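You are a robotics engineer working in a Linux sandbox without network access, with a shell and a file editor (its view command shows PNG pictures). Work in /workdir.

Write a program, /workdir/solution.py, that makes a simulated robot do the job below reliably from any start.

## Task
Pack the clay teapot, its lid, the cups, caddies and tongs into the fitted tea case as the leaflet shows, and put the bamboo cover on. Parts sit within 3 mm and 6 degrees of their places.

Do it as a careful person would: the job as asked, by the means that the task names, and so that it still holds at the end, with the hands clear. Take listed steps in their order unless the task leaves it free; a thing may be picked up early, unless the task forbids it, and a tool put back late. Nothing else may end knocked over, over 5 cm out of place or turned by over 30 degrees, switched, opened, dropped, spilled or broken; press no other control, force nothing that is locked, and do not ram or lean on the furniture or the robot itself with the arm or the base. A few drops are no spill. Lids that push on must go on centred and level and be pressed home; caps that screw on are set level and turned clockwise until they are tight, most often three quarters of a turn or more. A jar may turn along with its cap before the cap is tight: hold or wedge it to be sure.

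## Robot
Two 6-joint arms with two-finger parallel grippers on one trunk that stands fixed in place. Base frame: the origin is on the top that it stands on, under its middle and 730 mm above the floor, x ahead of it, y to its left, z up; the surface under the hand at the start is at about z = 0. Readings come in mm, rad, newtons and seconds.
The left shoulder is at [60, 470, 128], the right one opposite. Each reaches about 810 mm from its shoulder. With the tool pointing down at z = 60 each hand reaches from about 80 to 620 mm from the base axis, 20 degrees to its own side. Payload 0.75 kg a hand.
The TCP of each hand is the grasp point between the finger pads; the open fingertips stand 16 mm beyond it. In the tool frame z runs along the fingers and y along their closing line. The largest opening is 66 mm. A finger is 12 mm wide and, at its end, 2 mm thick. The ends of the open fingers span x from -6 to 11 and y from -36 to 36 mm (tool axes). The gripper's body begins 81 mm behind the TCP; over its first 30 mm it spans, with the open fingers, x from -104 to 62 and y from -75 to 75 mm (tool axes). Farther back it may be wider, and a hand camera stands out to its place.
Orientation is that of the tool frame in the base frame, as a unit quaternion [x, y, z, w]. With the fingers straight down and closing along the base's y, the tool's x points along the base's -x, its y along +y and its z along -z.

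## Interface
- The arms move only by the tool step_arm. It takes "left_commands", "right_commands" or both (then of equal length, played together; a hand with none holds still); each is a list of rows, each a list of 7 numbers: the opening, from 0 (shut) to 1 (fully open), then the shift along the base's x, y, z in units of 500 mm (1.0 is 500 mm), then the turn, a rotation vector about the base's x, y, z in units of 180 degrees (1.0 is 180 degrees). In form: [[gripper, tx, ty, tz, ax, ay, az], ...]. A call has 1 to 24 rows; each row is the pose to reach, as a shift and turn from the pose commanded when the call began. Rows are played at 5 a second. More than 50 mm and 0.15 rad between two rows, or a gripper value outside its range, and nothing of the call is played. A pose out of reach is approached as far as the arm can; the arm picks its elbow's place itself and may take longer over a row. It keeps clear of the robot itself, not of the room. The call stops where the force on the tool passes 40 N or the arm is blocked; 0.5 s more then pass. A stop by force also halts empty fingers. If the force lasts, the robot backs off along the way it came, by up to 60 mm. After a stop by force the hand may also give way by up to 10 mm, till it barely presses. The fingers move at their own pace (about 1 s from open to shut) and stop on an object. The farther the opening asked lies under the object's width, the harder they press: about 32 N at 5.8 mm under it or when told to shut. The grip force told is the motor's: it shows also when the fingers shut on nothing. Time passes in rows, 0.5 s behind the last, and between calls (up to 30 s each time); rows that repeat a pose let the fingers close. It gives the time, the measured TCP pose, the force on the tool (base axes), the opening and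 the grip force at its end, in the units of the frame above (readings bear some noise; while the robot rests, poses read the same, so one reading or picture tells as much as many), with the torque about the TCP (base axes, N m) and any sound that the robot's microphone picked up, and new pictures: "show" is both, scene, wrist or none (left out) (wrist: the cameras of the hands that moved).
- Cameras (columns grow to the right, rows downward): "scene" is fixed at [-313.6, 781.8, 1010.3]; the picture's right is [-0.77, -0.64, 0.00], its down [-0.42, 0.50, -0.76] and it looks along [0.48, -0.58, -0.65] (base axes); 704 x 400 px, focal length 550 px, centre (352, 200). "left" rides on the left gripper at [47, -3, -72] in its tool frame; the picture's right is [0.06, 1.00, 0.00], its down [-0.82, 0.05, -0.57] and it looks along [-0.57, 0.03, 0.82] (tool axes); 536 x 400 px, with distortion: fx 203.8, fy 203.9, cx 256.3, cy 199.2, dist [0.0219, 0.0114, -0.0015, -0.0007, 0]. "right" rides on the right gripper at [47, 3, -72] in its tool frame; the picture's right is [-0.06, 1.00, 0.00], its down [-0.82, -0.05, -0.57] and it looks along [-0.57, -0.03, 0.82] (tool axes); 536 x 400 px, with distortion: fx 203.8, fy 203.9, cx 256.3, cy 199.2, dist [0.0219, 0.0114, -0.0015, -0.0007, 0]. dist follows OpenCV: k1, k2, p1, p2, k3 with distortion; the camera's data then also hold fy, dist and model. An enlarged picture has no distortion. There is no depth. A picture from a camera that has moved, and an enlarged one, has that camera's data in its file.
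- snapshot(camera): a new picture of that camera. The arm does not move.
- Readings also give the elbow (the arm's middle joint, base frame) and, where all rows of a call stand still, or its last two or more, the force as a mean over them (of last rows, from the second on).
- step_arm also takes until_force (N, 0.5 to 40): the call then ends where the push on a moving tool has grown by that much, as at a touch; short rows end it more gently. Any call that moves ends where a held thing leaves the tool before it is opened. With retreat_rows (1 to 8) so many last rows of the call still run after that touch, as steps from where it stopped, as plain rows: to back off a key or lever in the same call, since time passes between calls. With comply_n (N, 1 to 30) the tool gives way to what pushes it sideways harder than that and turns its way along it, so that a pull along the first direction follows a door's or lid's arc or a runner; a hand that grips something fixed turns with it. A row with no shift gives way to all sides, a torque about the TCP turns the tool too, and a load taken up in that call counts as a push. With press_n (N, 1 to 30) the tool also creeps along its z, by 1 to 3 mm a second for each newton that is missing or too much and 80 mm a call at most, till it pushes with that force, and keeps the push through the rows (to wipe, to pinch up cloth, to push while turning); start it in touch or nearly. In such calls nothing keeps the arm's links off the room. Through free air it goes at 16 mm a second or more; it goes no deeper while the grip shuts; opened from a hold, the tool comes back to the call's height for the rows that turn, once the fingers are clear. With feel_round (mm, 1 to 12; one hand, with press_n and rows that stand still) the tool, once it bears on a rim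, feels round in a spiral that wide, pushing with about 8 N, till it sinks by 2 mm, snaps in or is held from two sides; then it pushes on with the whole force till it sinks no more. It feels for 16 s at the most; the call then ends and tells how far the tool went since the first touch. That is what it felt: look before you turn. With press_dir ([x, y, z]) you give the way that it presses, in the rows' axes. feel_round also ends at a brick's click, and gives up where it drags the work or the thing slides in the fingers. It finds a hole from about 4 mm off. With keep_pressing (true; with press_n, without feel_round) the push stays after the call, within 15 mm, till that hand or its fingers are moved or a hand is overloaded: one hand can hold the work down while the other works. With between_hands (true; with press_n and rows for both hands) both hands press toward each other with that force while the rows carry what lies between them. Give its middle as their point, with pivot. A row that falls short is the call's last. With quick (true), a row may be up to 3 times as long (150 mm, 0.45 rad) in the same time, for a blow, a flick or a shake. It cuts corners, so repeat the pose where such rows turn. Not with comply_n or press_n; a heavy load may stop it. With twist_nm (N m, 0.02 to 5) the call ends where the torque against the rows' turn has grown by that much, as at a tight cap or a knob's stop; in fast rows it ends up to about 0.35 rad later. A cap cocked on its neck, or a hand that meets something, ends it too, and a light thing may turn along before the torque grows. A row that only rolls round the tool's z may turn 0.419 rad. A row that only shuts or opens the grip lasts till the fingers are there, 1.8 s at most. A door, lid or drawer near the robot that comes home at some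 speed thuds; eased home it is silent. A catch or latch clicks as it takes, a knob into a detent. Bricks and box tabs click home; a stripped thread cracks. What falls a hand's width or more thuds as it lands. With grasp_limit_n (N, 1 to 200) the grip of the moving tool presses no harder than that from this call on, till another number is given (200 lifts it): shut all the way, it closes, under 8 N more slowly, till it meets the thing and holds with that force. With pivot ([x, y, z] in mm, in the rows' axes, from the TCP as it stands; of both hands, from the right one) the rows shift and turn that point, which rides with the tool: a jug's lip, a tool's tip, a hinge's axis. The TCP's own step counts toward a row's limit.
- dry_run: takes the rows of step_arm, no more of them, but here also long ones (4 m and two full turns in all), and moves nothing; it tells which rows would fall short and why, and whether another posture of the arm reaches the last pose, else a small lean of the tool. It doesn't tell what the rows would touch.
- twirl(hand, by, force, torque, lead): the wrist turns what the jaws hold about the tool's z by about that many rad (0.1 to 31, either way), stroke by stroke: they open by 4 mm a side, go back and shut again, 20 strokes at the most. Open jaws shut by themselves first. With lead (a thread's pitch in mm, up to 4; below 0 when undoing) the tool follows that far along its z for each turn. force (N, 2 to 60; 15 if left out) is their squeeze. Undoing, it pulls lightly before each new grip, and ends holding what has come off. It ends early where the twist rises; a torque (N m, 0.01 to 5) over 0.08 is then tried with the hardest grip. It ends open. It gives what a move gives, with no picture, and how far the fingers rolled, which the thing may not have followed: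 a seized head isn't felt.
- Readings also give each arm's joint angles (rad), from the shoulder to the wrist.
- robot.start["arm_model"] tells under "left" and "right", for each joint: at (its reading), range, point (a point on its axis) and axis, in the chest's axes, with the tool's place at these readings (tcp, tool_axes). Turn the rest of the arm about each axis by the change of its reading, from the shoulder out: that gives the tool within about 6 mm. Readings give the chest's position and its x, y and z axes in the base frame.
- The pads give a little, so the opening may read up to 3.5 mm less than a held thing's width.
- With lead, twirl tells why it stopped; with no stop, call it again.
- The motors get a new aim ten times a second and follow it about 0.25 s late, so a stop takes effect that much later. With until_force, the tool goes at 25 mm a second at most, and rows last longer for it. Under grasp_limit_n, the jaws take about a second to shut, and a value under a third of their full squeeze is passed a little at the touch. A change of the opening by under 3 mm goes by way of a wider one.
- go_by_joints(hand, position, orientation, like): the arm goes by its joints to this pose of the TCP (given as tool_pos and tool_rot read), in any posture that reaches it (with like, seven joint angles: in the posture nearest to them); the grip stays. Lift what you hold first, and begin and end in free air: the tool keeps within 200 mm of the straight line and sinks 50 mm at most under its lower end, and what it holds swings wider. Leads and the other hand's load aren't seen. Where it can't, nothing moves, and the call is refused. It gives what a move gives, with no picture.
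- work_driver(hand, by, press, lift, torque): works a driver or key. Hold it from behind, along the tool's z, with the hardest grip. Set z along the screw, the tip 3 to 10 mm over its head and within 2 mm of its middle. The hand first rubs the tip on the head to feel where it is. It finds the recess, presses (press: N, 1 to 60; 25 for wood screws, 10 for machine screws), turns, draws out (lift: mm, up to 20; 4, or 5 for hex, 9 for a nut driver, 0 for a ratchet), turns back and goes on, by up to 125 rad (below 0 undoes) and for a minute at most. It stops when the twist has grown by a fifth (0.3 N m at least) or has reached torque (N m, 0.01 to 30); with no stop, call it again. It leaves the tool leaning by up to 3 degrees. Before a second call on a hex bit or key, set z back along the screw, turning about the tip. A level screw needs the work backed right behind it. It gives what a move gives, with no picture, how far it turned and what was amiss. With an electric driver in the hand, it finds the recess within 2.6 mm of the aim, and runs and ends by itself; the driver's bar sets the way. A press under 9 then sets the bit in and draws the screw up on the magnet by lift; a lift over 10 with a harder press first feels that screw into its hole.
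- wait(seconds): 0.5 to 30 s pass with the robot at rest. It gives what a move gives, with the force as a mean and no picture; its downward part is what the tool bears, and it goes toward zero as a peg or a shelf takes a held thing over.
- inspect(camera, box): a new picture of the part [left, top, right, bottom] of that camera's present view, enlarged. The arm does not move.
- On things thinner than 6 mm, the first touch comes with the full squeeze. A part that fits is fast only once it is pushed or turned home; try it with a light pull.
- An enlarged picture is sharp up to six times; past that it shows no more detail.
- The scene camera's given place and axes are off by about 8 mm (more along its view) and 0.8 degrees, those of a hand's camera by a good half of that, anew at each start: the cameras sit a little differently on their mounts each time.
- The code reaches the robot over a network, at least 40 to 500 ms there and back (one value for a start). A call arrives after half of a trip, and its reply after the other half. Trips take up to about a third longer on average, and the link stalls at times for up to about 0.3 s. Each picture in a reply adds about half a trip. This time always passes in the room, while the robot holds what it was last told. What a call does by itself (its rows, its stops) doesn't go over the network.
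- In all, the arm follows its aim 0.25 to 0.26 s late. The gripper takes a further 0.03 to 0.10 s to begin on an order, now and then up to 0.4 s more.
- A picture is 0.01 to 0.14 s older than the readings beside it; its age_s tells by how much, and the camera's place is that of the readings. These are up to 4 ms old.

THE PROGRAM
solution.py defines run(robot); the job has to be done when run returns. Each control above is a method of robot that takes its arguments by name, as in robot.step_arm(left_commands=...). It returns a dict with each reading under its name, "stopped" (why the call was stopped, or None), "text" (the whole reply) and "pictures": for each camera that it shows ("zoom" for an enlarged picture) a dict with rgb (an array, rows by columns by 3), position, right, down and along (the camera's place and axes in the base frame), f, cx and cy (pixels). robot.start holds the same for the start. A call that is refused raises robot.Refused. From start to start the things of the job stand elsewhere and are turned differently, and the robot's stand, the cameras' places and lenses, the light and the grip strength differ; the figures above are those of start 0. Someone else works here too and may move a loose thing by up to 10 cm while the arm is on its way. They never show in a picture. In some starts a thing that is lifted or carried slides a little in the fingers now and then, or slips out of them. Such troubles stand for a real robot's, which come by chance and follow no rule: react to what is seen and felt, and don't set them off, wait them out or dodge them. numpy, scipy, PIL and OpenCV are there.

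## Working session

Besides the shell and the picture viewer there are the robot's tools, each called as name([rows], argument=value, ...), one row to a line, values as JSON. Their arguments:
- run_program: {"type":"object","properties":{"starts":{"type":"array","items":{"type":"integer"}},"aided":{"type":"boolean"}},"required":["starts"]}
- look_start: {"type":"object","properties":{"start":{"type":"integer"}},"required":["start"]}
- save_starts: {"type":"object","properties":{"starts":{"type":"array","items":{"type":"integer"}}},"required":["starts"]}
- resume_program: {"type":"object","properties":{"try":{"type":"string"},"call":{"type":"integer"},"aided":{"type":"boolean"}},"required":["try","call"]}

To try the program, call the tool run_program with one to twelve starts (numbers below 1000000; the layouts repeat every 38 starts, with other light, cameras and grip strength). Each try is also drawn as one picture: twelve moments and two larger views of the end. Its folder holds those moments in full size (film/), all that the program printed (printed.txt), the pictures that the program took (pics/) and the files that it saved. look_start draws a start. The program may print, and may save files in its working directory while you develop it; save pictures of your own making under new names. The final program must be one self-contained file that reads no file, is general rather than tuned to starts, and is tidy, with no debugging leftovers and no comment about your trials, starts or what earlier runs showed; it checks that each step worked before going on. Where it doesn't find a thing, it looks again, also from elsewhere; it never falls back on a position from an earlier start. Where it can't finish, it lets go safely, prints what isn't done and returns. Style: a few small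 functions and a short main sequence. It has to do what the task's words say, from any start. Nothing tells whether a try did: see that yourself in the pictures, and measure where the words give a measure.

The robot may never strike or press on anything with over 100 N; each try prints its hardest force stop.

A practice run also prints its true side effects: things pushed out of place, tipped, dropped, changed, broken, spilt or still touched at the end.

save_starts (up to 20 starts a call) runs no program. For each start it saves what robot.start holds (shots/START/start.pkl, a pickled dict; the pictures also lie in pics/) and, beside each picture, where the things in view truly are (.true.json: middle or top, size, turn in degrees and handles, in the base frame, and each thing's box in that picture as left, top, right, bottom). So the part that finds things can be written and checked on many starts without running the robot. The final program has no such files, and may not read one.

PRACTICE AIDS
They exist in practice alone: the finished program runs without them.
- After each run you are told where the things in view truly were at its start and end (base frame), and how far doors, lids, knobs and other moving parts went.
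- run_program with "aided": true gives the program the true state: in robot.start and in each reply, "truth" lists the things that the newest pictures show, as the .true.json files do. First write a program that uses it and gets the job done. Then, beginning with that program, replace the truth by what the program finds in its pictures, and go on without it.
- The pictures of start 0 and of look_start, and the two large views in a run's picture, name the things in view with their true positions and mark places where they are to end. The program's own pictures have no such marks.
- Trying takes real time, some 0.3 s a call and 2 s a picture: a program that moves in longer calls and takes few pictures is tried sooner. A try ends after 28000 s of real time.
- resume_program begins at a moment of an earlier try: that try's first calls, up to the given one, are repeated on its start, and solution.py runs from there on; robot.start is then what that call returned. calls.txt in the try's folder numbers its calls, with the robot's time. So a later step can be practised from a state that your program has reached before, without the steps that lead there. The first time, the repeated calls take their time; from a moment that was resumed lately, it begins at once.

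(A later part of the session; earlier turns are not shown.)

```bash
cd /workdir && wc -l src/*.py && cat src/a_model.py
```

```text
  298 src/a_model.py
  242 src/b_vision.py
  303 src/c_arm.py
  322 src/d_job.py
  181 src/z_debug.py
 1346 total
"""Packs the tea set into its fitted case and puts the bamboo cover on.

The hand cameras find each thing by fitting its outline to the pictures. Views
of the case calibrate both arms. Every part is measured again in the fingers,
steered over its place by sight, lowered until it rests, and checked afterwards.
Lengths are in mm, angles in rad, and poses are 4 x 4 matrices.
"""
from contextlib import suppress
from dataclasses import dataclass
from functools import lru_cache
from itertools import compress, islice, product

import cv2
import numpy as np
from numpy import pi
from numpy.linalg import inv, norm
from scipy.optimize import least_squares
from scipy.spatial import ConvexHull
from scipy.spatial.transform import Rotation

DEG = pi / 180
UP = np.array([0.0, 0.0, 1.0])


class Trouble(Exception):
    """A step did not work out."""


# ---------------------------------------------------------------- geometry

def pose(x=0, y=0, z=0, rx=0, ry=0, rz=0):
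    matrix = np.eye(4)
    matrix[:3, :3] = cv2.Rodrigues(np.array([rx, ry, rz], float))[0]
    matrix[:3, 3] = x, y, z
    return matrix


def coords(matrix):
    return np.r_[matrix[:3, 3], Rotation.from_matrix(matrix[:3, :3]).as_rotvec()]


def apply(matrix, points):
    return points @ matrix[:3, :3].T + matrix[:3, 3]


def unit(vectors):
    return vectors / np.maximum(norm(vectors, axis=-1, keepdims=True), 1e-9)


def apart(a, b):
    """Distance and angle between two poses."""
    step = coords(inv(a) @ b)
    return norm(step[:3]), norm(step[3:])


def level(matrix):
    """The nearest pose that stands upright on the table."""
    return pose(*matrix[:2, 3], rz=np.arctan2(matrix[1, 0], matrix[0, 0]))


def ring(radius, z, x=0, y=0, count=40, start=0, end=None):
    angles = np.linspace(start, 2 * pi if end is None else end, count, end is not None)
    return np.c_[x + radius * np.cos(angles), y + radius * np.sin(angles), np.full(count, z)]


def rounded(half_x, half_y, radius, z, x=0, y=0):
    corners = enumerate([(1, 1), (-1, 1), (-1, -1), (1, -1)])
    return np.vstack([ring(radius, z, x + i * (half_x - radius), y + j * (half_y - radius),
                           4, k * pi / 2, (k + 1) * pi / 2) for k, (i, j) in corners])


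def box(xs, ys, zs):
    return np.array(list(product(xs, ys, zs)), float)


def lathe(*profile, count=40):
    return np.vstack([ring(radius, z, count=count) for radius, z in profile])


def block(half_x, half_y, radius, bottom, top, bevel=0):
    levels = [(0, bottom), (0, top - bevel), (bevel, top)]
    return np.vstack([rounded(half_x - cut, half_y - cut, radius - cut, z) for cut, z in levels])


def tube(radius, *path):
    """Convex pieces of a tube along (x, z) points."""
    centres = np.array([(x, 0, z) for x, z in path], float)
    circle = ring(radius, 0, count=12)
    rings = [centre + circle[:, :1] * np.cross([0, 1, 0], along) + circle * [0, 1, 0]
             for centre, along in zip(centres, unit(np.gradient(centres, axis=0)))]
    return [np.r_[a, b] for a, b in zip(rings, rings[1:])]


class Shape:
    """Convex solids, the loops round hollows and prints in their faces, and points along all edges."""

    def __init__(self, solids, loops=(), step=3):
        self.planes, edges = [], []
        for corners in solids:
            hull = ConvexHull(corners)
            faces = hull.equations[:, :3]
            self.planes.append(np.unique(hull.equations.round(4), axis=0))
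            edges += [(*corners[np.delete(hull.simplices[i], k)], faces[i], faces[j], faces[j])
                      for (i, k), j in np.ndenumerate(hull.neighbors)
                      if (faces[i, 2], i) > (faces[j, 2], j) and faces[i] @ faces[j] < 0.9999]
        for loop in loops:
            before = np.roll(loop, 1, 0)
            face = unit(np.cross(before, loop).sum(0))
            edges += [(a, b, face, unit(np.cross(face, b - a)), face) for a, b in zip(before, loop)]
        samples = []
        for a, b, *faces in edges:
            count = round(norm(b - a) / step + 0.25)
            samples += [(a + (b - a) * (i + 0.5) / count, unit(b - a), *faces) for i in range(count)]
        self.points, self.along, *self.faces = np.array(samples).transpose(1, 0, 2)
        self.size = np.ptp(self.points, axis=0)
        self.middle = self.points.min(0) + self.size / 2

    def gap(self, points):
        """How far points lie outside the shape, at least."""
        return np.min([(points @ p[:, :3].T + p[:, 3]).max(1) for p in self.planes], axis=0)

    def hides(self, points, eye, margin):
        """Which points the shape, grown by a margin, hides from the eye."""
        hidden = np.zeros(len(points), bool)
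        close = norm(np.cross(unit(points - eye), self.middle - eye), axis=1) < norm(self.size) / 2 + 2
        for planes in self.planes if close.any() else ():
            near, far = (p @ planes[:, :3].T + planes[:, 3] - margin for p in (points[close], eye))
            cut = near / (near - far + 1e-9)
            entry, leave = np.where(far < near, cut, 0), np.where(far > near, cut, 1)
            hidden[close] |= entry.max(1, initial=0) < leave.min(1, initial=1)
        return hidden

    def outline(self, eye):
        """The edge points that show from the eye, and their directions away from the surface."""
        sight = unit(eye - self.points)
        first, second, _ = self.faces
        one, two, beyond = ((sight * face).sum(1) for face in self.faces)
        creases = (np.minimum(one, beyond) > 0.12) & ((first * second).sum(1) < 0.4)
        shown = np.flatnonzero((one * beyond < 0) | creases)
        shown = shown[~self.hides(self.points[shown], eye, -0.15)]
        outward = unit((np.sign(one) * (one * second.T - two * first.T)).T)
        return self.points[shown], self.along[shown], outward[shown]


# ---------------------------------------------------------------- the things

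# A material's colours lie along a line in the plane of log(red / green), log(blue / green).
FOAM = (0.75, -0.08), (1.15, -0.25), 0.13
CLAY = (0.29, -0.15), (0.62, -0.38), 0.09
BAMBOO = (0.18, -0.4), (0.27, -0.8), 0.11
WALNUT = (0.42, -0.96), (0.62, -0.6), 0.2
YELLOW = (0.13, -0.25), (0.29, -1.8), 0.12
BLUE = (-0.2, 0.2), (-0.55, 0.2), 0.14
CELADON = (-0.08, -0.1), (-0.28, -0.34), 0.06
PAPER = (0.02, -0.07), (0.07, -0.14), 0.08
CLOTH = (-0.17, 0.0), (-0.27, -0.04), 0.09
# Blue tin and celadon where they mirror the red foam.
PURPLE = (0.1, 0.3), (0.6, 0.25), 0.18
OLIVE = (-0.12, -0.2), (-0.12, -0.35), 0.06


@dataclass(eq=False)
class Kind:
    """A shape with its main colour, how often it repeats in a turn, any second colour,
    and the share of its outline that the pictures must bear out for a find to be sure."""
    name: str
    shape: Shape
    colour: tuple = ()
    symmetry: int = 1
    trim: tuple = ()
    sure: float = 0.5


TONG = np.r_[box([-41], [2.95, 5.95], [0, 18]), box([65], [7, 10], [0, 18])]
TONGS = Kind("tongs", Shape([TONG, TONG * [1, -1, 1], np.r_[
    box([-65], [-5, 5], [0, 18]), box([-41], [-5.95, 5.95], [0, 18])]]), BAMBOO)
TEAPOT = Kind("teapot", Shape([
    lathe((27.5, 0), (28.9, 2), (28.9, 48.5), (25.4, 59), (24.4, 60)),
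    *tube(4.15, (-28, 10), (-40, 10), (-45.7, 12.3), (-48, 18), (-48, 38.3), (-45.7, 44), (-40, 46.3), (-27, 46.3)),
    *tube(4.8, (27, 29.8), (40, 37.5), (48, 54.3))], [ring(20.85, 60)]), CLAY)
LID = Kind("lid", Shape([lathe((24, 7.7), (24.5, 8.3), (24.5, 8.9), (23.5, 9.9), (10, 13.5)),
                         lathe((6.2, 13.5), (7.05, 25.3), (6.3, 26), count=16),
                         lathe((19.5, 0), (19.5, 7.7))]), CLAY, 24)
CUP = Kind("cup", Shape([lathe((15, 0), (27.25, 36.5), (27.15, 37.3), (26.45, 38))], [ring(24.7, 38)]),
           CELADON, 24, trim=OLIVE)
LEAF = np.c_[[18.8] * 12, [0, -2.1, -2.3, -5.8, -9.8, -6.6, -2, 2, 7, 11.1, 6.5, 2.7],
             [40.5, 35, 28.7, 31.2, 32.4, 26, 24.3, 24.3, 26.3, 35, 33.5, 30.2]]
SQUARE = Kind("square caddy", Shape([block(18.85, 18.85, 2.9, 0, 62, 1.3)],
                                    [apply(pose(rz=k * pi / 2), LEAF) for k in range(4)]), BLUE, 4, trim=PURPLE)
HEXAGON = Kind("six-sided caddy", Shape([lathe((21.95, 0), (21.9, 61.9), count=6)]), YELLOW, 6)
# The size of the leaf on each side of a caddy, and whether it is lighter or darker than the tin.
PRINTS = {SQUARE: (1, 1), HEXAGON: (0.52, -1)}
COVER = Kind("cover", Shape([block(132, 62, 7.4, 0, 92, 2.3), block(44, 7.5, 3, 92, 111, 2)]),
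             BAMBOO, 2, trim=WALNUT, sure=0.75)
CASE = Kind("case", Shape([block(125.75, 55.75, 5.3, 10, 24)], [
    np.r_[ring(30.1, 24, -60, 17, 48, -169 * DEG, 169 * DEG), box([-116], [22.7, 11.3], [24])],
    ring(20.75, 24, 25, 17), rounded(20.1, 20.1, 2, 24, 94, 27), ring(23.25, 24, 94, -27, 6),
    np.r_[box([-91.1], [-30.9, -43.1], [24]), box([41.1], [-48.2, -25.8], [24])]]), FOAM)
LEAFLET = Kind("leaflet", Shape([
    np.r_[box([-210, 210], [-96, -93], [0]), box([-210, 210], [45, 48], [265])]], step=8), PAPER, sure=0.4)

# The ways in which each kind can rest, as a tilt and a spin about its own axis (degrees).
UPRIGHT = [(0, 0)]
LYING = {TONGS: [(90, 90)], TEAPOT: [(90, 60), (90, 120), (90, 240), (90, 300)], LID: [(137.5, 0)],
         CUP: [(72, 0), (180, 0)], SQUARE: [(90, 0)], HEXAGON: [(90, 30)], COVER: [(90, 90)]}

PADS = pose(3.5, 0, 12.5)
FINGER = [np.r_[box(inner_x, [inner_y], [z]), box(outer_x, [outer_y], [z])]
          for z, inner_x, inner_y, outer_x, outer_y in [
              (16, (-1, 10.5), 0, (-1, 10.5), 2), (-15, (-8.7, 17.4), 2, (-5, 14), 20),
              (-35, (-15, 23), 4, (-10, 18), 33), (-70, (-24, 26), 6, (-24, 26), 42)]]


@lru_cache(None)
def fingers(opening):
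    return Shape([(np.r_[a, b] + [0, opening / 2, 0]) * [1, side, 1]
                  for a, b in zip(FINGER, FINGER[1:]) for side in (1, -1)], step=8)


@dataclass(eq=False)
class Thing:
    """A thing in the room, how well the pictures bear it out, and the tool poses tried on it."""
    kind: Kind
    pose: np.ndarray
    support: float = 0.0
    lost: bool = False
    tried: tuple = ()

    @property
    def middle(self):
        return apply(self.pose, self.kind.shape.middle)

    @property
    def stands(self):
        """Whether it is upright on the table."""
        return self.pose[2, 2] > 0.995 and self.pose[2, 3] < 6

    @property
    def points(self):
        return apply(self.pose, self.kind.shape.points[::4])

    @property
    def grip(self):
        return TIPPED[self.kind] if self.pose[2, 2] < 0.15 and self.kind in TIPPED else GRIPS[self.kind]

    @property
    def bottom(self):
        points = self.kind.shape.points
        return apply(self.pose, points)[:, 2].min() - points[:, 2].min()

    def grounded(self):
        """The same thing, lowered or raised until it touches the table."""
        return Thing(self.kind, pose(z=-self.bottom) @ self.pose)


@dataclass
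class Grip:
    """Where the pads take a kind, how wide it is there, at which turns, how hard (N), how far the hand may lean
    so that its camera still sees a side, how high over its place it arrives, and how far to nudge it if it catches."""
    point: tuple
    width: float
    turns: range
    force: float
    leans: range = range(-40, 41, 10)
    rise: float = 50
    nudge: float = 1

    def grasp(self, turn, lean, cant=0):
        """The tool's pose in the thing's frame."""
        return pose(rz=turn * DEG) @ pose(*self.point, ry=pi + lean * DEG) @ pose(rx=cant * DEG) @ inv(PADS)


GRIPS = {
    TONGS: Grip((-22, 0, 15.5), 15, range(0, 360, 180), 10),
    TEAPOT: Grip((0, 0, 42), 58, range(0, 360, 180), 25),
    LID: Grip((0, 0, 19.5), 13.5, range(0, 360, 15), 20),
    CUP: Grip((0, 0, 34), 54.5, range(0, 360, 15), 15, nudge=0),
    SQUARE: Grip((0, 0, 47), 37.7, range(0, 360, 90), 25, leans=range(-40, 0, 10)),
    HEXAGON: Grip((0, 0, 47), 38, range(0, 360, 60), 25, leans=range(-40, 0, 10)),
    COVER: Grip((0, 0, 99), 14.2, range(0, 360, 180), 200, rise=100, nudge=3),
}
# The grips that serve only to right a thing which has tipped over.
TIPPED = {
    TEAPOT: Grip((0, 0, 36), 58, range(45, 360, 90), 200, leans=range(0)),
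    LID: Grip((0, 0, 8.5), 49, range(0, 360, 15), 15, leans=range(0)),
    CUP: Grip((0, 0, 24), 50, range(0, 360, 15), 15, leans=range(0)),
}

# In the leaflet's order: each part, its place in the case's frame, and how deep it sinks in there.
PACKING = [
    (TONGS, pose(-25.3, -37, 16), 8),
    (TEAPOT, pose(-60, 17, 10), 14),
    (LID, pose(-60, 17, 63), 8),
    *[(CUP, pose(25, 17, z), 14) for z in (10, 22, 34, 46)],
    (SQUARE, pose(94, 27, 10), 14),
    (HEXAGON, pose(94, -27, 10), 14),
    (COVER, pose(0, 0, 10), 14),
]
```

```bash
cd /workdir && cat src/b_vision.py
```

```text
# ---------------------------------------------------------------- seeing

# How far a thing may lie from where it is expected, along and about the room's axes.
UNCALIBRATED = 30, 30, 30, 6 * DEG, 6 * DEG, 12 * DEG
ON_TABLE = 15, 15, 1.5, DEG / 2, DEG / 2, 10 * DEG
ANYHOW = 20, 20, 20, 15 * DEG, 15 * DEG, 15 * DEG
NEARBY = 3, 3, 1.5, DEG / 2, DEG / 2, DEG
IN_HAND = 2, 2, 1.5, 1.2 * DEG, 1.2 * DEG, 3 * DEG
LOOSE = 6, 6, 5, 8 * DEG, 8 * DEG, 8 * DEG


def sample(image, pixels):
    pixels = pixels.astype(np.float32)
    return cv2.remap(image, pixels[..., 0], pixels[..., 1], cv2.INTER_LINEAR) if pixels.size else pixels[..., 0]


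class View:
    """An undistorted picture of a hand camera, with the joint readings it was taken at."""

    def __init__(self, arm, picture):
        self.arm, self.joints = arm, arm.joints
        self.lens = np.array([[picture["f"], 0, picture["cx"] - 0.25],
                              [0, picture["fy"], picture["cy"] - 0.25], [0, 0, 1]])
        rgba = np.dstack([picture["rgb"], np.ones(picture["rgb"].shape[:2])]).astype(np.float32)
        rgba = cv2.undistort(rgba, self.lens, np.array(picture["dist"]))
        red, green, blue, valid = cv2.split(cv2.GaussianBlur(rgba, (0, 0), 0.6))
        self.tones = np.dstack([(red + green + blue) / 3, 2 * (red - green), 2 * (blue - green)])
        self.chroma = np.log((np.dstack([red, blue]) + 4) / (green[..., None] + 4))
        rays = self.rays(np.mgrid[2:valid.shape[1]:4, 2:valid.shape[0]:4].T)
        hidden = fingers(round(arm.opening)).hides(
            apply(arm.mount, 200 * rays.reshape(-1, 3)), arm.mount[:3, 3], 1)
        hidden = cv2.resize(np.float32(hidden.reshape(rays.shape[:2])), valid.shape[::-1])
        self.clear = cv2.erode(np.float32(valid - hidden > 0.6), np.ones((5, 5)), borderValue=0)

    @property
    def camera(self):
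        return self.arm.true_pose(self.joints) @ self.arm.mount

    def rays(self, pixels):
        return np.insert(pixels, 2, 1, axis=-1) @ inv(self.lens).T

    def project(self, points):
        """Pixels of points that are given in the camera's frame."""
        scaled = points[..., :2] / np.maximum(points[..., 2:], 0.01)
        return (scaled * self.lens.diagonal()[:2] + self.lens[:2, 2]).clip(-1e4, 1e4)

    def likeness(self, colour):
        """From 0 to 1, how well each pixel suits a material."""
        start, end, width = (np.float32(value) for value in colour)
        offset, line = self.chroma - self.arm.tint - start, end - start
        miss = offset - (offset @ line / (line @ line)).clip(0, 1)[..., None] * line
        return np.float32(1 / (1 + ((miss ** 2).sum(-1) / width ** 2) ** 2))

    @lru_cache(8)
    def layers(self, kind):
        """The picture's tones, and how well each pixel suits a kind of thing."""
        return np.dstack([self.tones, np.maximum(self.likeness(kind.colour), self.likeness(kind.trim or kind.colour))])

    def outline(self, shape, where):
        """Edge points of a shape, their pixels and the outward normals there."""
        local = inv(self.camera) @ where
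        points, along, outward = shape.outline(inv(local)[:3, 3])
        pixels, ahead, beside = (self.project(apply(local, points + 0.1 * d)) for d in (0, along, outward))
        normals = unit(ahead - pixels)[:, ::-1] * [1, -1]
        return points, pixels, normals * np.sign(((beside - pixels) * normals).sum(1))[:, None]

    def shows(self, points, others=()):
        """Which points of the room are in the picture and not behind the fingers or other things."""
        camera = self.camera
        shown = sample(self.clear, self.project(apply(inv(camera), points))[None])[0] > 0.9
        for other in others:
            back = inv(other.pose)
            shown[shown] = ~other.kind.shape.hides(apply(back, points[shown]), (back @ camera)[:3, 3], 1)
        return shown


def find_edges(view, layers, pixels, normals, reach):
    """How far along each normal the likeliest edge lies, and how well it suits the thing."""
    steps = np.arange(-reach - 2, reach + 2.01, 0.5)
    lines = pixels[:, None] + steps[:, None] * normals[:, None]
    sideways = normals[:, None, ::-1] * [1, -1]
    profile = sum(sample(layers, lines + k * sideways) for k in (-1.5, 0, 1.5)) / 3
    strength = norm(profile[:, 5:-1, :3] - profile[:, 1:-5, :3], axis=-1)
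    inside, outside = profile[:, 1:-7, 3], profile[:, 7:-1, 3]
    before, here, after = strength[:, :-2], strength[:, 1:-1], strength[:, 2:]
    offsets = steps[4:-4] + ((after - before) / np.maximum(4 * (2 * here - before - after), 1e-6)).clip(-0.5, 0.5)
    merit = (here >= before) * (here > after) * (here > 4) * np.sqrt(here) * (0.2 + inside)
    if reach > 3:
        merit *= 1.3 - outside
    best = np.arange(len(pixels)), (merit * np.exp(-0.5 * (offsets / reach) ** 2)).argmax(1)
    return offsets[best], (merit[best] > 0) * np.minimum(0.3 + inside[best], 1) * np.minimum(here[best] / 10, 1)


def fit(view, kind, guess, slack, reach, others=()):
    """Fits a thing's edges to the picture, starting up to reach (mm) off.

    Slack tells how far it may plausibly lie from the guess.
    The result's support is the share of its outline that the picture bears out.
    """
    layers = view.layers(kind)
    to_camera, where, axes = inv(view.camera), guess, np.kron(np.eye(2), guess[:3, :3])
    stiffness = axes.T / np.square(slack) @ axes
    scale = view.lens[0, 0] / max(apply(to_camera @ guess, kind.shape.middle)[2], 80)
    for span in np.geomspace(max(reach * scale, 3), 1.5, 7):
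        points, pixels, normals = view.outline(kind.shape, where)
        shown = view.shows(apply(where, points), others)
        if shown.sum() < 12:
            return Thing(kind, guess)
        points, pixels, normals = points[shown], pixels[shown], normals[shown]
        offsets, trust = find_edges(view, layers, pixels, normals, span)
        edges = pixels + offsets[:, None] * normals
        for _ in range(4):
            misses, *nudged = (((edges - view.project(apply(to_camera @ where, points + d))) * normals).sum(1)
                               for d in (0, *np.eye(3) / 100))
            slopes = 100 * (misses - nudged).T
            slopes = np.c_[slopes, np.cross(points, slopes)]
            weighted = slopes.T * trust / (max(span / 4, 0.4) ** 2 + misses ** 2) / 8
            where = where @ pose(*np.linalg.solve(weighted @ slopes + stiffness,
                                                  weighted @ misses - stiffness @ coords(inv(guess) @ where)))
    hits = trust @ (abs(misses) < max(0.8, 0.6 * scale))
    return Thing(kind, where, hits / max(shown.sum(), min(len(shown) / 4, 60)))


def measure(view, thing, slack, others=()):
    """The fit of a thing about where it is expected, unless it has clearly slid or swung in the fingers."""
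    starts = [(thing.pose, slack), *((pose(z=-slip) @ thing.pose, LOOSE) for slip in (0, 8, 16) if slack is IN_HAND)]
    fits = [fit(view, thing.kind, *start, reach, others) for start in starts for reach in (2, 5, 10)]
    return max(fits, key=lambda seen: seen.support - min(norm(coords(inv(thing.pose) @ seen.pose) / slack) / 40, 0.14))


def uprightness(view, caddy):
    """How much better the leaves on a caddy's sides match the right way up than upside down."""
    size, shade = PRINTS[caddy.kind]
    leaf = cv2.fillPoly(np.zeros((49, 53), np.float32), [np.int32(2 * LEAF[:, 1:] + [26.5, -37.5])], shade)
    z, y = np.mgrid[-20:20.1:0.5, -16:16.1:0.5] * size
    patch, total = np.dstack([np.full_like(y, 18.9), y, z + 31]), 0
    for yaw in range(90, 450, 360 // caddy.kind.symmetry):
        side = inv(view.camera) @ caddy.pose @ pose(rz=yaw * DEG)
        if unit(inv(side)[:3, 3] - patch.mean((0, 1)))[0] > 0.15:
            seen = sample(view.tones[..., 0], view.project(apply(side, patch)))
            right, wrong = (cv2.matchTemplate(image, cv2.blur(leaf, (3, 3)), cv2.TM_CCOEFF_NORMED).max()
                            for image in (seen, cv2.flip(seen, -1)))
            total += right ** 2 - wrong ** 2
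    return total


def slide(view, signs, shape, guess):
    """Slides an outline over the picture to where it best bounds the colour marked in signs."""
    _, pixels, normals = view.outline(shape, guess)
    camera, middle = view.camera, apply(guess, shape.middle)
    centre = apply(inv(camera), middle)
    step = np.clip(shape.size.max() * view.lens[0, 0] / centre[2] / 50, 1.5, 6)
    shifts = np.mgrid[-12:13, -12:13].reshape(2, -1).T * step
    some = slice(None, None, len(pixels) // 120 + 1)
    inner, outer = (sample(signs, (pixels + k * step * normals)[some] + shifts[:, None]) for k in (-0.8, 0.8))
    scores = ((inner - outer) * (inner * outer != 0)).mean(1)
    ray = camera[:3, :3] @ view.rays(view.project(centre) + shifts[scores.argmax()])
    found = camera[:3, 3] + ray * (middle[2] - camera[2, 3]) / min(ray[2], -0.01)
    return scores.max(), pose(*found - middle) @ guess


def postures(kind, tilts):
    """A kind's turns: for each pair of a tilt and a spin about its own axis (degrees), all headings."""
    angles = [(yaw, tilt, spin) for tilt, spin in tilts
              for yaw in (range(0, 360, 15) if tilt else np.arange(0, 360 / kind.symmetry, 7.5))]
    return [pose(0, 0, 0, *turn) for turn in Rotation.from_euler("ZYZ", angles, degrees=True).as_rotvec()]


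def recognise(view, kind, spot, slack, others=(), floor=0, tilts=UPRIGHT):
    """The best fit of a kind of thing that rests about a spot, on a floor of this height."""
    guesses = [pose(z=floor) @ Thing(kind, pose(*spot) @ turn @ pose(*-kind.shape.middle)).grounded().pose
               for turn in postures(kind, tilts)]
    signs = (2 * view.likeness(kind.colour) - 1) * view.clear
    best = sorted((slide(view, signs, kind.shape, guess) for guess in guesses), key=lambda pair: -pair[0])
    reach = 3 + kind.shape.size.max() / 25
    fits = [fit(view, kind, where, slack, reach, others) for _, where in best[:min(4 * len(tilts), 12)]]
    return max(fits, key=lambda thing: thing.support)


TABLE = np.mgrid[-80:800:4, -540:540:4].transpose(1, 2, 0).astype(float)


def spots(views, kind, height, known=()):
    """The places at this height where the views agree on a patch of the kind's colour, the best first."""
    plane = np.insert(TABLE, 2, height, axis=-1)
    total, weights = np.zeros(TABLE.shape[:2]), 1e-6
    for view in views:
        local = apply(inv(view.camera), plane)
        shown = view.shows(plane[::2, ::2].reshape(-1, 3), known).reshape(len(plane) // 2, -1)
        weight = np.kron(shown, np.ones((2, 2))) / (local ** 2).sum(-1)
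        total, weights = total + weight * sample(view.likeness(kind.colour), view.project(local)), weights + weight
    blur = kind.shape.size[:2].mean() / 14
    patches = (cv2.GaussianBlur(total / weights, (0, 0), blur)
               - 0.7 * cv2.GaussianBlur(total / weights, (0, 0), 2 * blur))
    peaks = (patches == cv2.dilate(patches, np.ones((11, 11)))) & (patches > 0.01)
    return plane[peaks][np.argsort(-patches[peaks])]


def best_views(views, thing, known):
    """The three views that show a thing most fully and closely, the best last, with their worth."""
    worth = {view: view.shows(thing.points, known).mean() ** 3
             * (thing.kind.shape.size.min() / norm(view.camera[:3, 3] - thing.middle)) ** 2 for view in views}
    return {view: worth[view] for view in sorted(views, key=worth.get)[-3:]}


def confirm(views, thing, slack, known):
    """Refines a thing in its best views, and gives it their mean support."""
    best, kind = best_views(views, thing, known), thing.kind
    reach = 4 + kind.shape.size.max() / 40
    for view in best:
        refined = fit(view, kind, thing.pose, np.divide(slack, 4), reach, known)
        thing = refined if refined.support > 0.4 else thing
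    votes = sum(worth * fit(view, kind, thing.pose, NEARBY, reach, known).support for view, worth in best.items())
    return Thing(kind, thing.pose, votes / (sum(best.values()) + 0.0006))


def candidates(views, kind, known, count=6, slack=ON_TABLE, floor=0, tilts=UPRIGHT):
    """Fits of a kind of thing at so many of its likeliest spots."""
    for spot in spots(views, kind, floor + kind.shape.middle[2], known)[:count]:
        for view in best_views(views, Thing(kind, pose(*spot - kind.shape.middle)), known):
            thing = recognise(view, kind, spot, slack, known, floor, tilts)
            if norm(thing.middle - spot) < kind.shape.size.max():
                yield confirm(views, thing, slack, known)


def search(views, kind, known, hints=(), fallen=False):
    """The likeliest thing of a kind, apart from the known things. Hints are poses that it may well have.

    One that may have fallen is also sought lying, on the case, and leaning on something.
    """
    found = [Thing(kind, pose()), *candidates(views, kind, known),
             *(confirm(views, Thing(kind, hint), ON_TABLE, known) for hint in hints)]
    if fallen:
        for floor, tilts in (0, LYING[kind]), (24, UPRIGHT), (24, LYING[kind]):
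            found += candidates(views, kind, known, 3, ON_TABLE, floor, tilts)
        for tilts in ((20, 0), (20, 90), *UPRIGHT), tuple(product((45, 80, 120), range(0, 360 // kind.symmetry, 45))):
            leaning = candidates(views, kind, known, 2, ANYHOW, 12, tilts)
            found += [Thing(kind, thing.pose, thing.support - 0.1) for thing in leaning]
    overlaps = {thing: max(-3 - clearance(thing.points, known), 0) * thing.stands for thing in found}
    return max(found, key=lambda thing: thing.support - 0.05 * overlaps[thing])
```

```bash
cd /workdir && cat src/c_arm.py
```

```text
# ---------------------------------------------------------------- the arms

UPPER_ARM, FOREARM, HAND, REACH = (59.55, 0, 300), 300, 199.8, 590
LIMITS = np.array([[-3.05, -1.81, 0.04, -3.05, 0.2, -3.05], [3.05, 1.22, 3.1, 3.05, 2.19, 3.05]])
STANDOFF, LIFT = 65, 40
WAYPOINTS = np.mgrid[120:500:60, -360:361:60].reshape(2, -1).T
GRIPPER = Kind("gripper", Shape([
    *(box([x, x + 83], [y, y + 50], [-111, -81]) for x in (-104, -21) for y in (-75, -25, 25)),
    box([25, 75], [-25, 25], [-81, -55]), box([-50, 50], [-50, 50], [-245, -111])], step=14))
STAND = Thing(Kind("stand", Shape([
    lathe((50, 0), (50, 36), count=16), np.r_[ring(38, 36, count=8), ring(32, 110, -25, count=8)],
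    np.r_[ring(22, 110, -25, count=8), ring(22, 450, -140, count=8)],
    *(lathe((radius, 0), (radius, top), count=16) + [60, y, 0]
      for radius, top in ((110, 18), (62, 150)) for y in (470, -470))], step=30)), pose())


class Arm:
    """One arm. Its poses are true ones: the readings, corrected by the calibrated joint offsets."""

    def __init__(self, robot, side):
        self.robot, self.side, self.sign = robot, side, 1 if side == "left" else -1
        self.shoulder = np.array([60, 470 * self.sign, 128])
        self.offsets, self.tint, self.grip = np.zeros(6), np.zeros(2, np.float32), 1.0
        # How far a joint's command has to lead it, falling and rising, against friction and weight.
        self.lead = np.array([[-2.5, -42, -15, -2, -5, -3], [2, -4, 0, 2, 3, 2]]) / 1000
        self.rising = np.ones(6, int)
        self.load, self.hold, self.width = None, None, 0
        self.read(robot.start)
        picture = robot.start["pictures"][side]
        axes = Rotation.from_matrix(np.c_[picture["right"], picture["down"], picture["along"]])
        self.mount = self.given_mount = inv(self.tool) @ pose(*picture["position"], *axes.as_rotvec())
        self.command = self.tool
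        self.home = pose(250, 470 * self.sign, 280, ry=pi)

    def forward(self, q):
        return (pose(*self.shoulder, rz=q[0]) @ pose(ry=q[1]) @ pose(*UPPER_ARM, ry=q[2])
                @ pose(z=FOREARM, rz=q[3]) @ pose(ry=q[4]) @ pose(z=HAND, rz=q[5]))

    def inverse(self, tool):
        wrist = tool[:3, 3] - HAND * tool[:3, 2] - self.shoulder
        span, upper, crank = norm(wrist), norm(UPPER_ARM), np.arctan2(UPPER_ARM[0], UPPER_ARM[2])
        bend = np.arccos(np.clip((span ** 2 - upper ** 2 - FOREARM ** 2) / (2 * upper * FOREARM), -1, 1))
        lift = np.arccos(wrist[2] / span) - np.arctan2(FOREARM * np.sin(bend), upper + FOREARM * np.cos(bend))
        swing = np.arctan2(wrist[1], wrist[0])
        rest = pose(ry=-lift - bend) @ pose(rz=-swing) @ tool
        return np.array([swing, lift - crank, bend + crank, np.arctan2(rest[1, 2], rest[0, 2]),
                         np.arccos(rest[2, 2].clip(-1, 1)), np.arctan2(rest[2, 1], -rest[2, 0])])

    def true_pose(self, joints):
        return self.forward(joints + self.offsets)

    @property
    def tool(self):
        return self.true_pose(self.joints)

    def strain(self, tool):
        """A cost that grows as the arm straightens, and is infinite out of its range."""
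        joints = self.inverse(tool)
        slack = (joints - self.offsets - LIMITS) * [[1], [-1]]
        return max(1.3 - joints[2], 0) ** 2 if joints[2] > 0.62 and slack.min() > 0.06 else np.inf

    def drawn_in(self, tool):
        """The pose, drawn toward the shoulder if the arm would be nearly straight or its wrist bent too far there."""
        wrist = tool[:3, 3] - HAND * tool[:3, 2] - self.shoulder
        excess = norm(wrist[:2]) - np.sqrt(max(REACH ** 2 - wrist[2] ** 2, 0))
        joints = self.inverse(pose(*-max(excess, 0) * unit(wrist[:2])) @ tool)
        joints[4] = min(joints[4], LIMITS[1, 4] + self.offsets[4] - 0.065)
        return self.forward(joints)

    def read(self, reply):
        turn = Rotation.from_quat(reply[self.side + "_tool_rot"]).as_rotvec()
        self.joints = self.inverse(pose(*reply[self.side + "_tool_pos"], *turn))
        self.opening = reply[self.side + "_grip_width"]
        self.posture = reply[self.side + "_joint angles"]
        if self.load:
            self.load.pose = self.tool @ self.hold

    def call(self, control, **arguments):
        try:
            return getattr(self.robot, control)(**arguments)
        except self.robot.Refused as refusal:
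            raise Trouble(f"a move was refused ({refusal})") from refusal

    def anchor(self):
        """Sets the commanded pose outright, as all rows count from it."""
        self.read(self.call("go_by_joints", hand=self.side, position=self.command[:3, 3].tolist(), like=self.posture,
                            orientation=Rotation.from_matrix(self.command[:3, :3]).as_quat().tolist()))

    def rows(self, commands):
        rows, last = [], 0
        for aim in commands:
            turn = coords(aim @ inv(self.command))[3:] / pi
            last = turn if norm(turn - last) < 1 else turn - 2 * unit(turn)
            rows.append([self.grip, *(aim - self.command)[:3, 3] / 500, *last])
        return {self.side + "_commands": rows}

    def allows(self, path):
        """Whether the arm can go through these poses without meeting the robot itself."""
        some = path[::-(len(path) // 24 + 1)][::-1]
        commands = [self.forward(self.inverse(tool) - self.offsets + self.lead[1]) for tool in some]
        return "meet" not in self.call("dry_run", **self.rows(commands))["text"]

    def play(self, commands, **options):
        for first in range(0, len(commands), 20):
            batch = commands[first:first + 20]
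            reply = self.call("step_arm", **self.rows(batch), **options)
            self.read(reply)
            self.command = self.forward(self.joints) if reply["stopped"] else batch[-1]
            if self.load and ("left the tool" in str(reply["stopped"]) or not -6 < self.opening - self.width < 3):
                self.load.lost, self.load = True, None
                raise Trouble("the fingers do not hold it")
            if reply["stopped"]:
                raise Trouble(reply["stopped"])

    def follow(self, path, learn=True):
        """Moves through true poses, leading each joint by what it lags; in free air, learns that lag."""
        commands, last = [self.command], self.joints
        for tool in path:
            joints = self.inverse(tool) - self.offsets
            self.rising = np.where(abs(joints - last) > 0.0006, joints > last, self.rising)
            aim, last = joints + np.choose(self.rising, self.lead), joints
            step = coords(inv(commands[-1]) @ self.forward(aim))
            count = int(max(norm(step[:3]) / 48, norm(step[3:]) / 0.145)) + 1
            commands += [commands[-1] @ pose(*step * (k + 1) / count) for k in range(count)]
        self.play(commands[1:])
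        if learn:
            self.lead[self.rising, range(6)] += 0.4 * (last - self.joints).clip(-0.01, 0.01)

    def glide(self, goal, pace=20, learn=True):
        """Moves in a straight line, by pace (mm) a row."""
        start = self.tool
        step = coords(inv(start) @ goal)
        count = int(norm(step[:3]) / pace) + 1
        self.follow([start @ pose(*step * share) for share in np.linspace(0, 1, count + 1).clip(0.1 / count)], learn)

    def set_fingers(self, opening, **options):
        self.grip = min(opening / 66, 1)
        self.play([self.command] * 2, **options)

    def look(self):
        return View(self, self.call("snapshot", camera=self.side)["pictures"][self.side])


def calibrate(arms, sightings):
    """Finds joint offsets and camera mounts from views, each with the case's pose in its camera's frame.

    Gives the case's pose in the room, and how badly each sighting fits.
    """
    if not sightings:
        raise Trouble("the case cannot be found")
    first = sightings[0][0].camera @ sightings[0][1]
    spread = np.r_[([0.06] * 6 + [6] * 3 + [0.008] * 3) * 2, 100, 100, 1]

    def adopt(values):
        values = values * spread
        for arm, own in zip(arms, values[:24].reshape(2, 12)):
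            arm.offsets, arm.mount = own[:6], arm.given_mount @ pose(*own[6:])
        return pose(*first[:2, 3] + values[24:26], rz=np.arctan2(first[1, 0], first[0, 0]) + values[26])

    def misses(case):
        return np.array([coords(inv(case) @ view.camera @ local) / norm(local[:3, 3]) * 230
                         for view, local in sightings]) / [0.4, 0.4, 0.6, 0.003, 0.003, 0.002]

    best = least_squares(lambda values: np.r_[misses(adopt(values)).ravel(), values], np.zeros(27),
                         loss="soft_l1", f_scale=3)
    case = adopt(best.x)
    return case, norm(misses(case), axis=1)


# ---------------------------------------------------------------- planning

def clearance(points, things):
    least = 25
    for thing in things:
        shape, local = thing.kind.shape, apply(inv(thing.pose), points)
        near = local[(abs(local - shape.middle) < shape.size / 2 + max(least, 0)).all(1)]
        if len(near):
            least = min(least, shape.gap(near).min())
    return least


def holds(holder, place):
    """Whether a place is upright in or over a hollow of this thing."""
    x, y, _ = apply(inv(holder.pose), place[:3, 3])
    return place[2, 2] > 0.9 and (abs(x) < 126 and abs(y) < 56 if holder.kind is CASE else np.hypot(x, y) < 8)


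def hand_points(opening):
    return np.r_[GRIPPER.shape.points, fingers(round(min(opening, 66))).points]


def sweep(arm, start, end):
    """Poses along a straight way on which the hand turns about the vertical, as its wrist allows."""
    a, b = arm.inverse(start), arm.inverse(end)
    rough = (b - a) @ [1, 0, 0, 0, 0, -1]
    heading = np.arctan2(end[1, 1], end[0, 1]) - np.arctan2(start[1, 1], start[0, 1])
    turn = rough + (heading - rough + pi) % (2 * pi) - pi
    shift, lean = (end - start)[:3, 3], coords(inv(start) @ pose(rz=-turn) @ end)[3:]
    count = int(max(norm(shift) / 32, (abs(turn) + norm(lean)) / 0.13)) + 1
    return [arm.drawn_in(pose(*start[:3, 3] + share * shift, rz=share * turn) @ pose(*-start[:3, 3]) @ start
                         @ pose(0, 0, 0, *share * lean)) for share in np.linspace(0, 1, count + 1)[1:]]


def smooth(arm, path):
    """Whether the arm can follow these poses within its range and without flipping its wrist."""
    jumps = np.diff([arm.inverse(tool) for tool in path], axis=0)
    return abs(jumps).max(initial=0) < 0.6 and all(arm.strain(tool) < np.inf for tool in path[2:])


def hazard(corners, below):
    """The length of a way over the table; it counts fivefold where a load could fall on something."""
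    line = np.vstack([np.linspace([*a, 15], [*b, 15], int(norm(b - a) / 5) + 5) for a, b in zip(corners, corners[1:])])
    over = [thing.kind.shape.gap(apply(inv(thing.pose), line)) < 35 for thing in below]
    return len(line) + 4 * np.any(over, axis=0).sum()


def route(arm, goal, obstacles):
    """A free way to the goal: up no higher than needed, across (by a detour where that is safer) and down."""
    start, points = arm.tool, hand_points(66)
    if arm.load:
        points = np.r_[points, apply(inv(start), arm.load.points)]
    hang = max(-(points @ end[2, :3]).min() for end in (start, goal))
    margin = min(14, clearance(apply(start, points), obstacles), max(clearance(apply(goal, points), obstacles), 2)) - 2
    ways = product([[], *WAYPOINTS[:, None]], (85 if arm.load else 130, 150, 220))
    below = obstacles if arm.load else ()
    for detour, floor in sorted(ways, key=lambda way: way[1] * hazard([start[:2, 3], *way[0], goal[:2, 3]], below)):
        high = [pose(z=max(floor + hang - end[2, 3], 0)) @ end for end in (start, goal)]
        stops = [start, high[0], *(pose(*via - end[:2, 3]) @ end for via in detour for end in high), high[1], goal]
        path = [tool for a, b in zip(stops, stops[1:]) if not np.allclose(a, b) for tool in sweep(arm, a, b)]
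        free = (clearance(apply(tool, points), obstacles) > margin for tool in path[1:])
        if smooth(arm, [start, *path]) and all(free) and arm.allows(path):
            return path
    raise Trouble("there is no free way")


def effort(arm, tool, grip, rise, obstacles):
    """How awkward it is to take or leave a thing with this tool pose: infinite where it can't be done."""
    ends = pose(z=rise) @ tool @ pose(rz=0.1), tool @ pose(z=-STANDOFF, rz=-0.1)
    strain = max(arm.strain(stop) for stop in (tool, *ends))
    if strain == np.inf:
        return strain
    hand = hand_points(grip.width + 24)
    points = np.vstack([apply(stop, hand) for stop in (tool, pose(z=rise) @ tool, tool @ pose(z=-STANDOFF))])
    room = min(clearance(points, obstacles), 4 * points[:, 2].min())
    return 4 * strain + 8 / room if room > 1.5 else np.inf


def stances(arms, thing, obstacles, rise, leans, cants=(0,)):
    """The effort of each possible way to have the fingers on a thing, by arm, turn, lean and cant."""
    near, costs = [other for other in obstacles if not holds(other, thing.pose)], {}
    for arm, turn, lean, cant in product(arms, thing.grip.turns, leans, cants):
        tool = thing.pose @ thing.grip.grasp(turn, lean, cant)
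        cost = effort(arm, tool, thing.grip, rise, near) + abs(cant) / 8
        if cost < np.inf and clearance(apply(tool, hand_points(thing.grip.width + 24)), [thing]) > -3:
            costs[arm, turn, lean, cant] = cost + 2 * sum(apart(tool, old)[1] < 20 * DEG for old in thing.tried)
    return costs


def gets_to(arm, tool):
    """Whether the arm stays clear of the robot itself at this pose, with a little to spare."""
    closer = pose(*5 * unit(arm.shoulder - tool[:3, 3])[:2]) @ tool
    return arm.allows([*sweep(arm, arm.tool, pose(z=100) @ closer), closer])


def plan(arms, thing, target, obstacles):
    """The easiest way to bring a thing to a target, if there is any: the arm, the grasp,
    and the turn about the target that the thing's symmetry allows."""
    grip, ways = thing.grip, {}
    puts = stances(arms, Thing(thing.kind, target), obstacles, grip.rise, grip.leans)
    for (arm, turn, lean, _), cost in stances(arms, thing, obstacles, LIFT, grip.leans).items():
        for spin in range(0, 360, 360 // thing.kind.symmetry):
            put = puts.get((arm, (turn + spin) % 360, lean, 0), np.inf)
            twist = apart(thing.pose, target @ pose(rz=spin * DEG))[1]
            ways[arm, turn, lean, spin] = cost + put + ((lean + 8) / 30) ** 2 + 0.05 * twist
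    for arm, turn, lean, spin in sorted((way for way in ways if ways[way] < np.inf), key=ways.get):
        if gets_to(arm, thing.pose @ grip.grasp(turn, lean)):
            return arm, grip.grasp(turn, lean), pose(rz=spin * DEG)
    return None


def stopovers(arms, thing, obstacles):
    """Ways to put a thing on a free spot, as nearly upright as the hand allows: the arm, the grasp, the thing there."""
    grip, takes = thing.grip, stances(arms, thing, obstacles, LIFT, range(-150, 151, 15), range(-16, 17, 8))
    easiest = sorted(takes, key=lambda way: takes[way] + (way[2] / 35) ** 2)
    easiest = islice((way for way in easiest if gets_to(way[0], thing.pose @ grip.grasp(*way[1:]))), 8)
    for steepest, (arm, turn, lean, cant) in product((60, 50, 35), easiest):
        grasp, tilt = grip.grasp(turn, lean, cant), np.clip(lean, -steepest, steepest) - lean
        lifted = arm.drawn_in(pose(z=85) @ thing.pose @ grasp)
        for spot, yaw in product(sorted(WAYPOINTS, key=lambda spot: norm(spot - thing.middle[:2])), range(0, 360, 30)):
            place = Thing(thing.kind, pose(*spot, rz=yaw * DEG) @ pose(ry=tilt * DEG) @ pose(rz=-turn * DEG)).grounded()
            tool = place.pose @ grip.grasp(turn, lean)
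            if (clearance(place.points, obstacles) > 24 and effort(arm, tool, grip, LIFT, obstacles) < 3
                    and smooth(arm, sweep(arm, lifted, pose(z=85) @ tool))):
                yield arm, grasp, place


def viewpoint(arm, target, distance, lean=0, roll=0, swing=0):
    """A tool pose with the target clear in the camera's view; it leans toward the arm's shoulder."""
    x, y = np.subtract(target, arm.shoulder)[:2]
    return (pose(*target, rz=np.arctan2(y, x) + swing * DEG) @ pose(ry=pi - lean * DEG)
            @ pose(rz=roll * DEG) @ pose(0.14 * distance - 37, 0, -distance))
```

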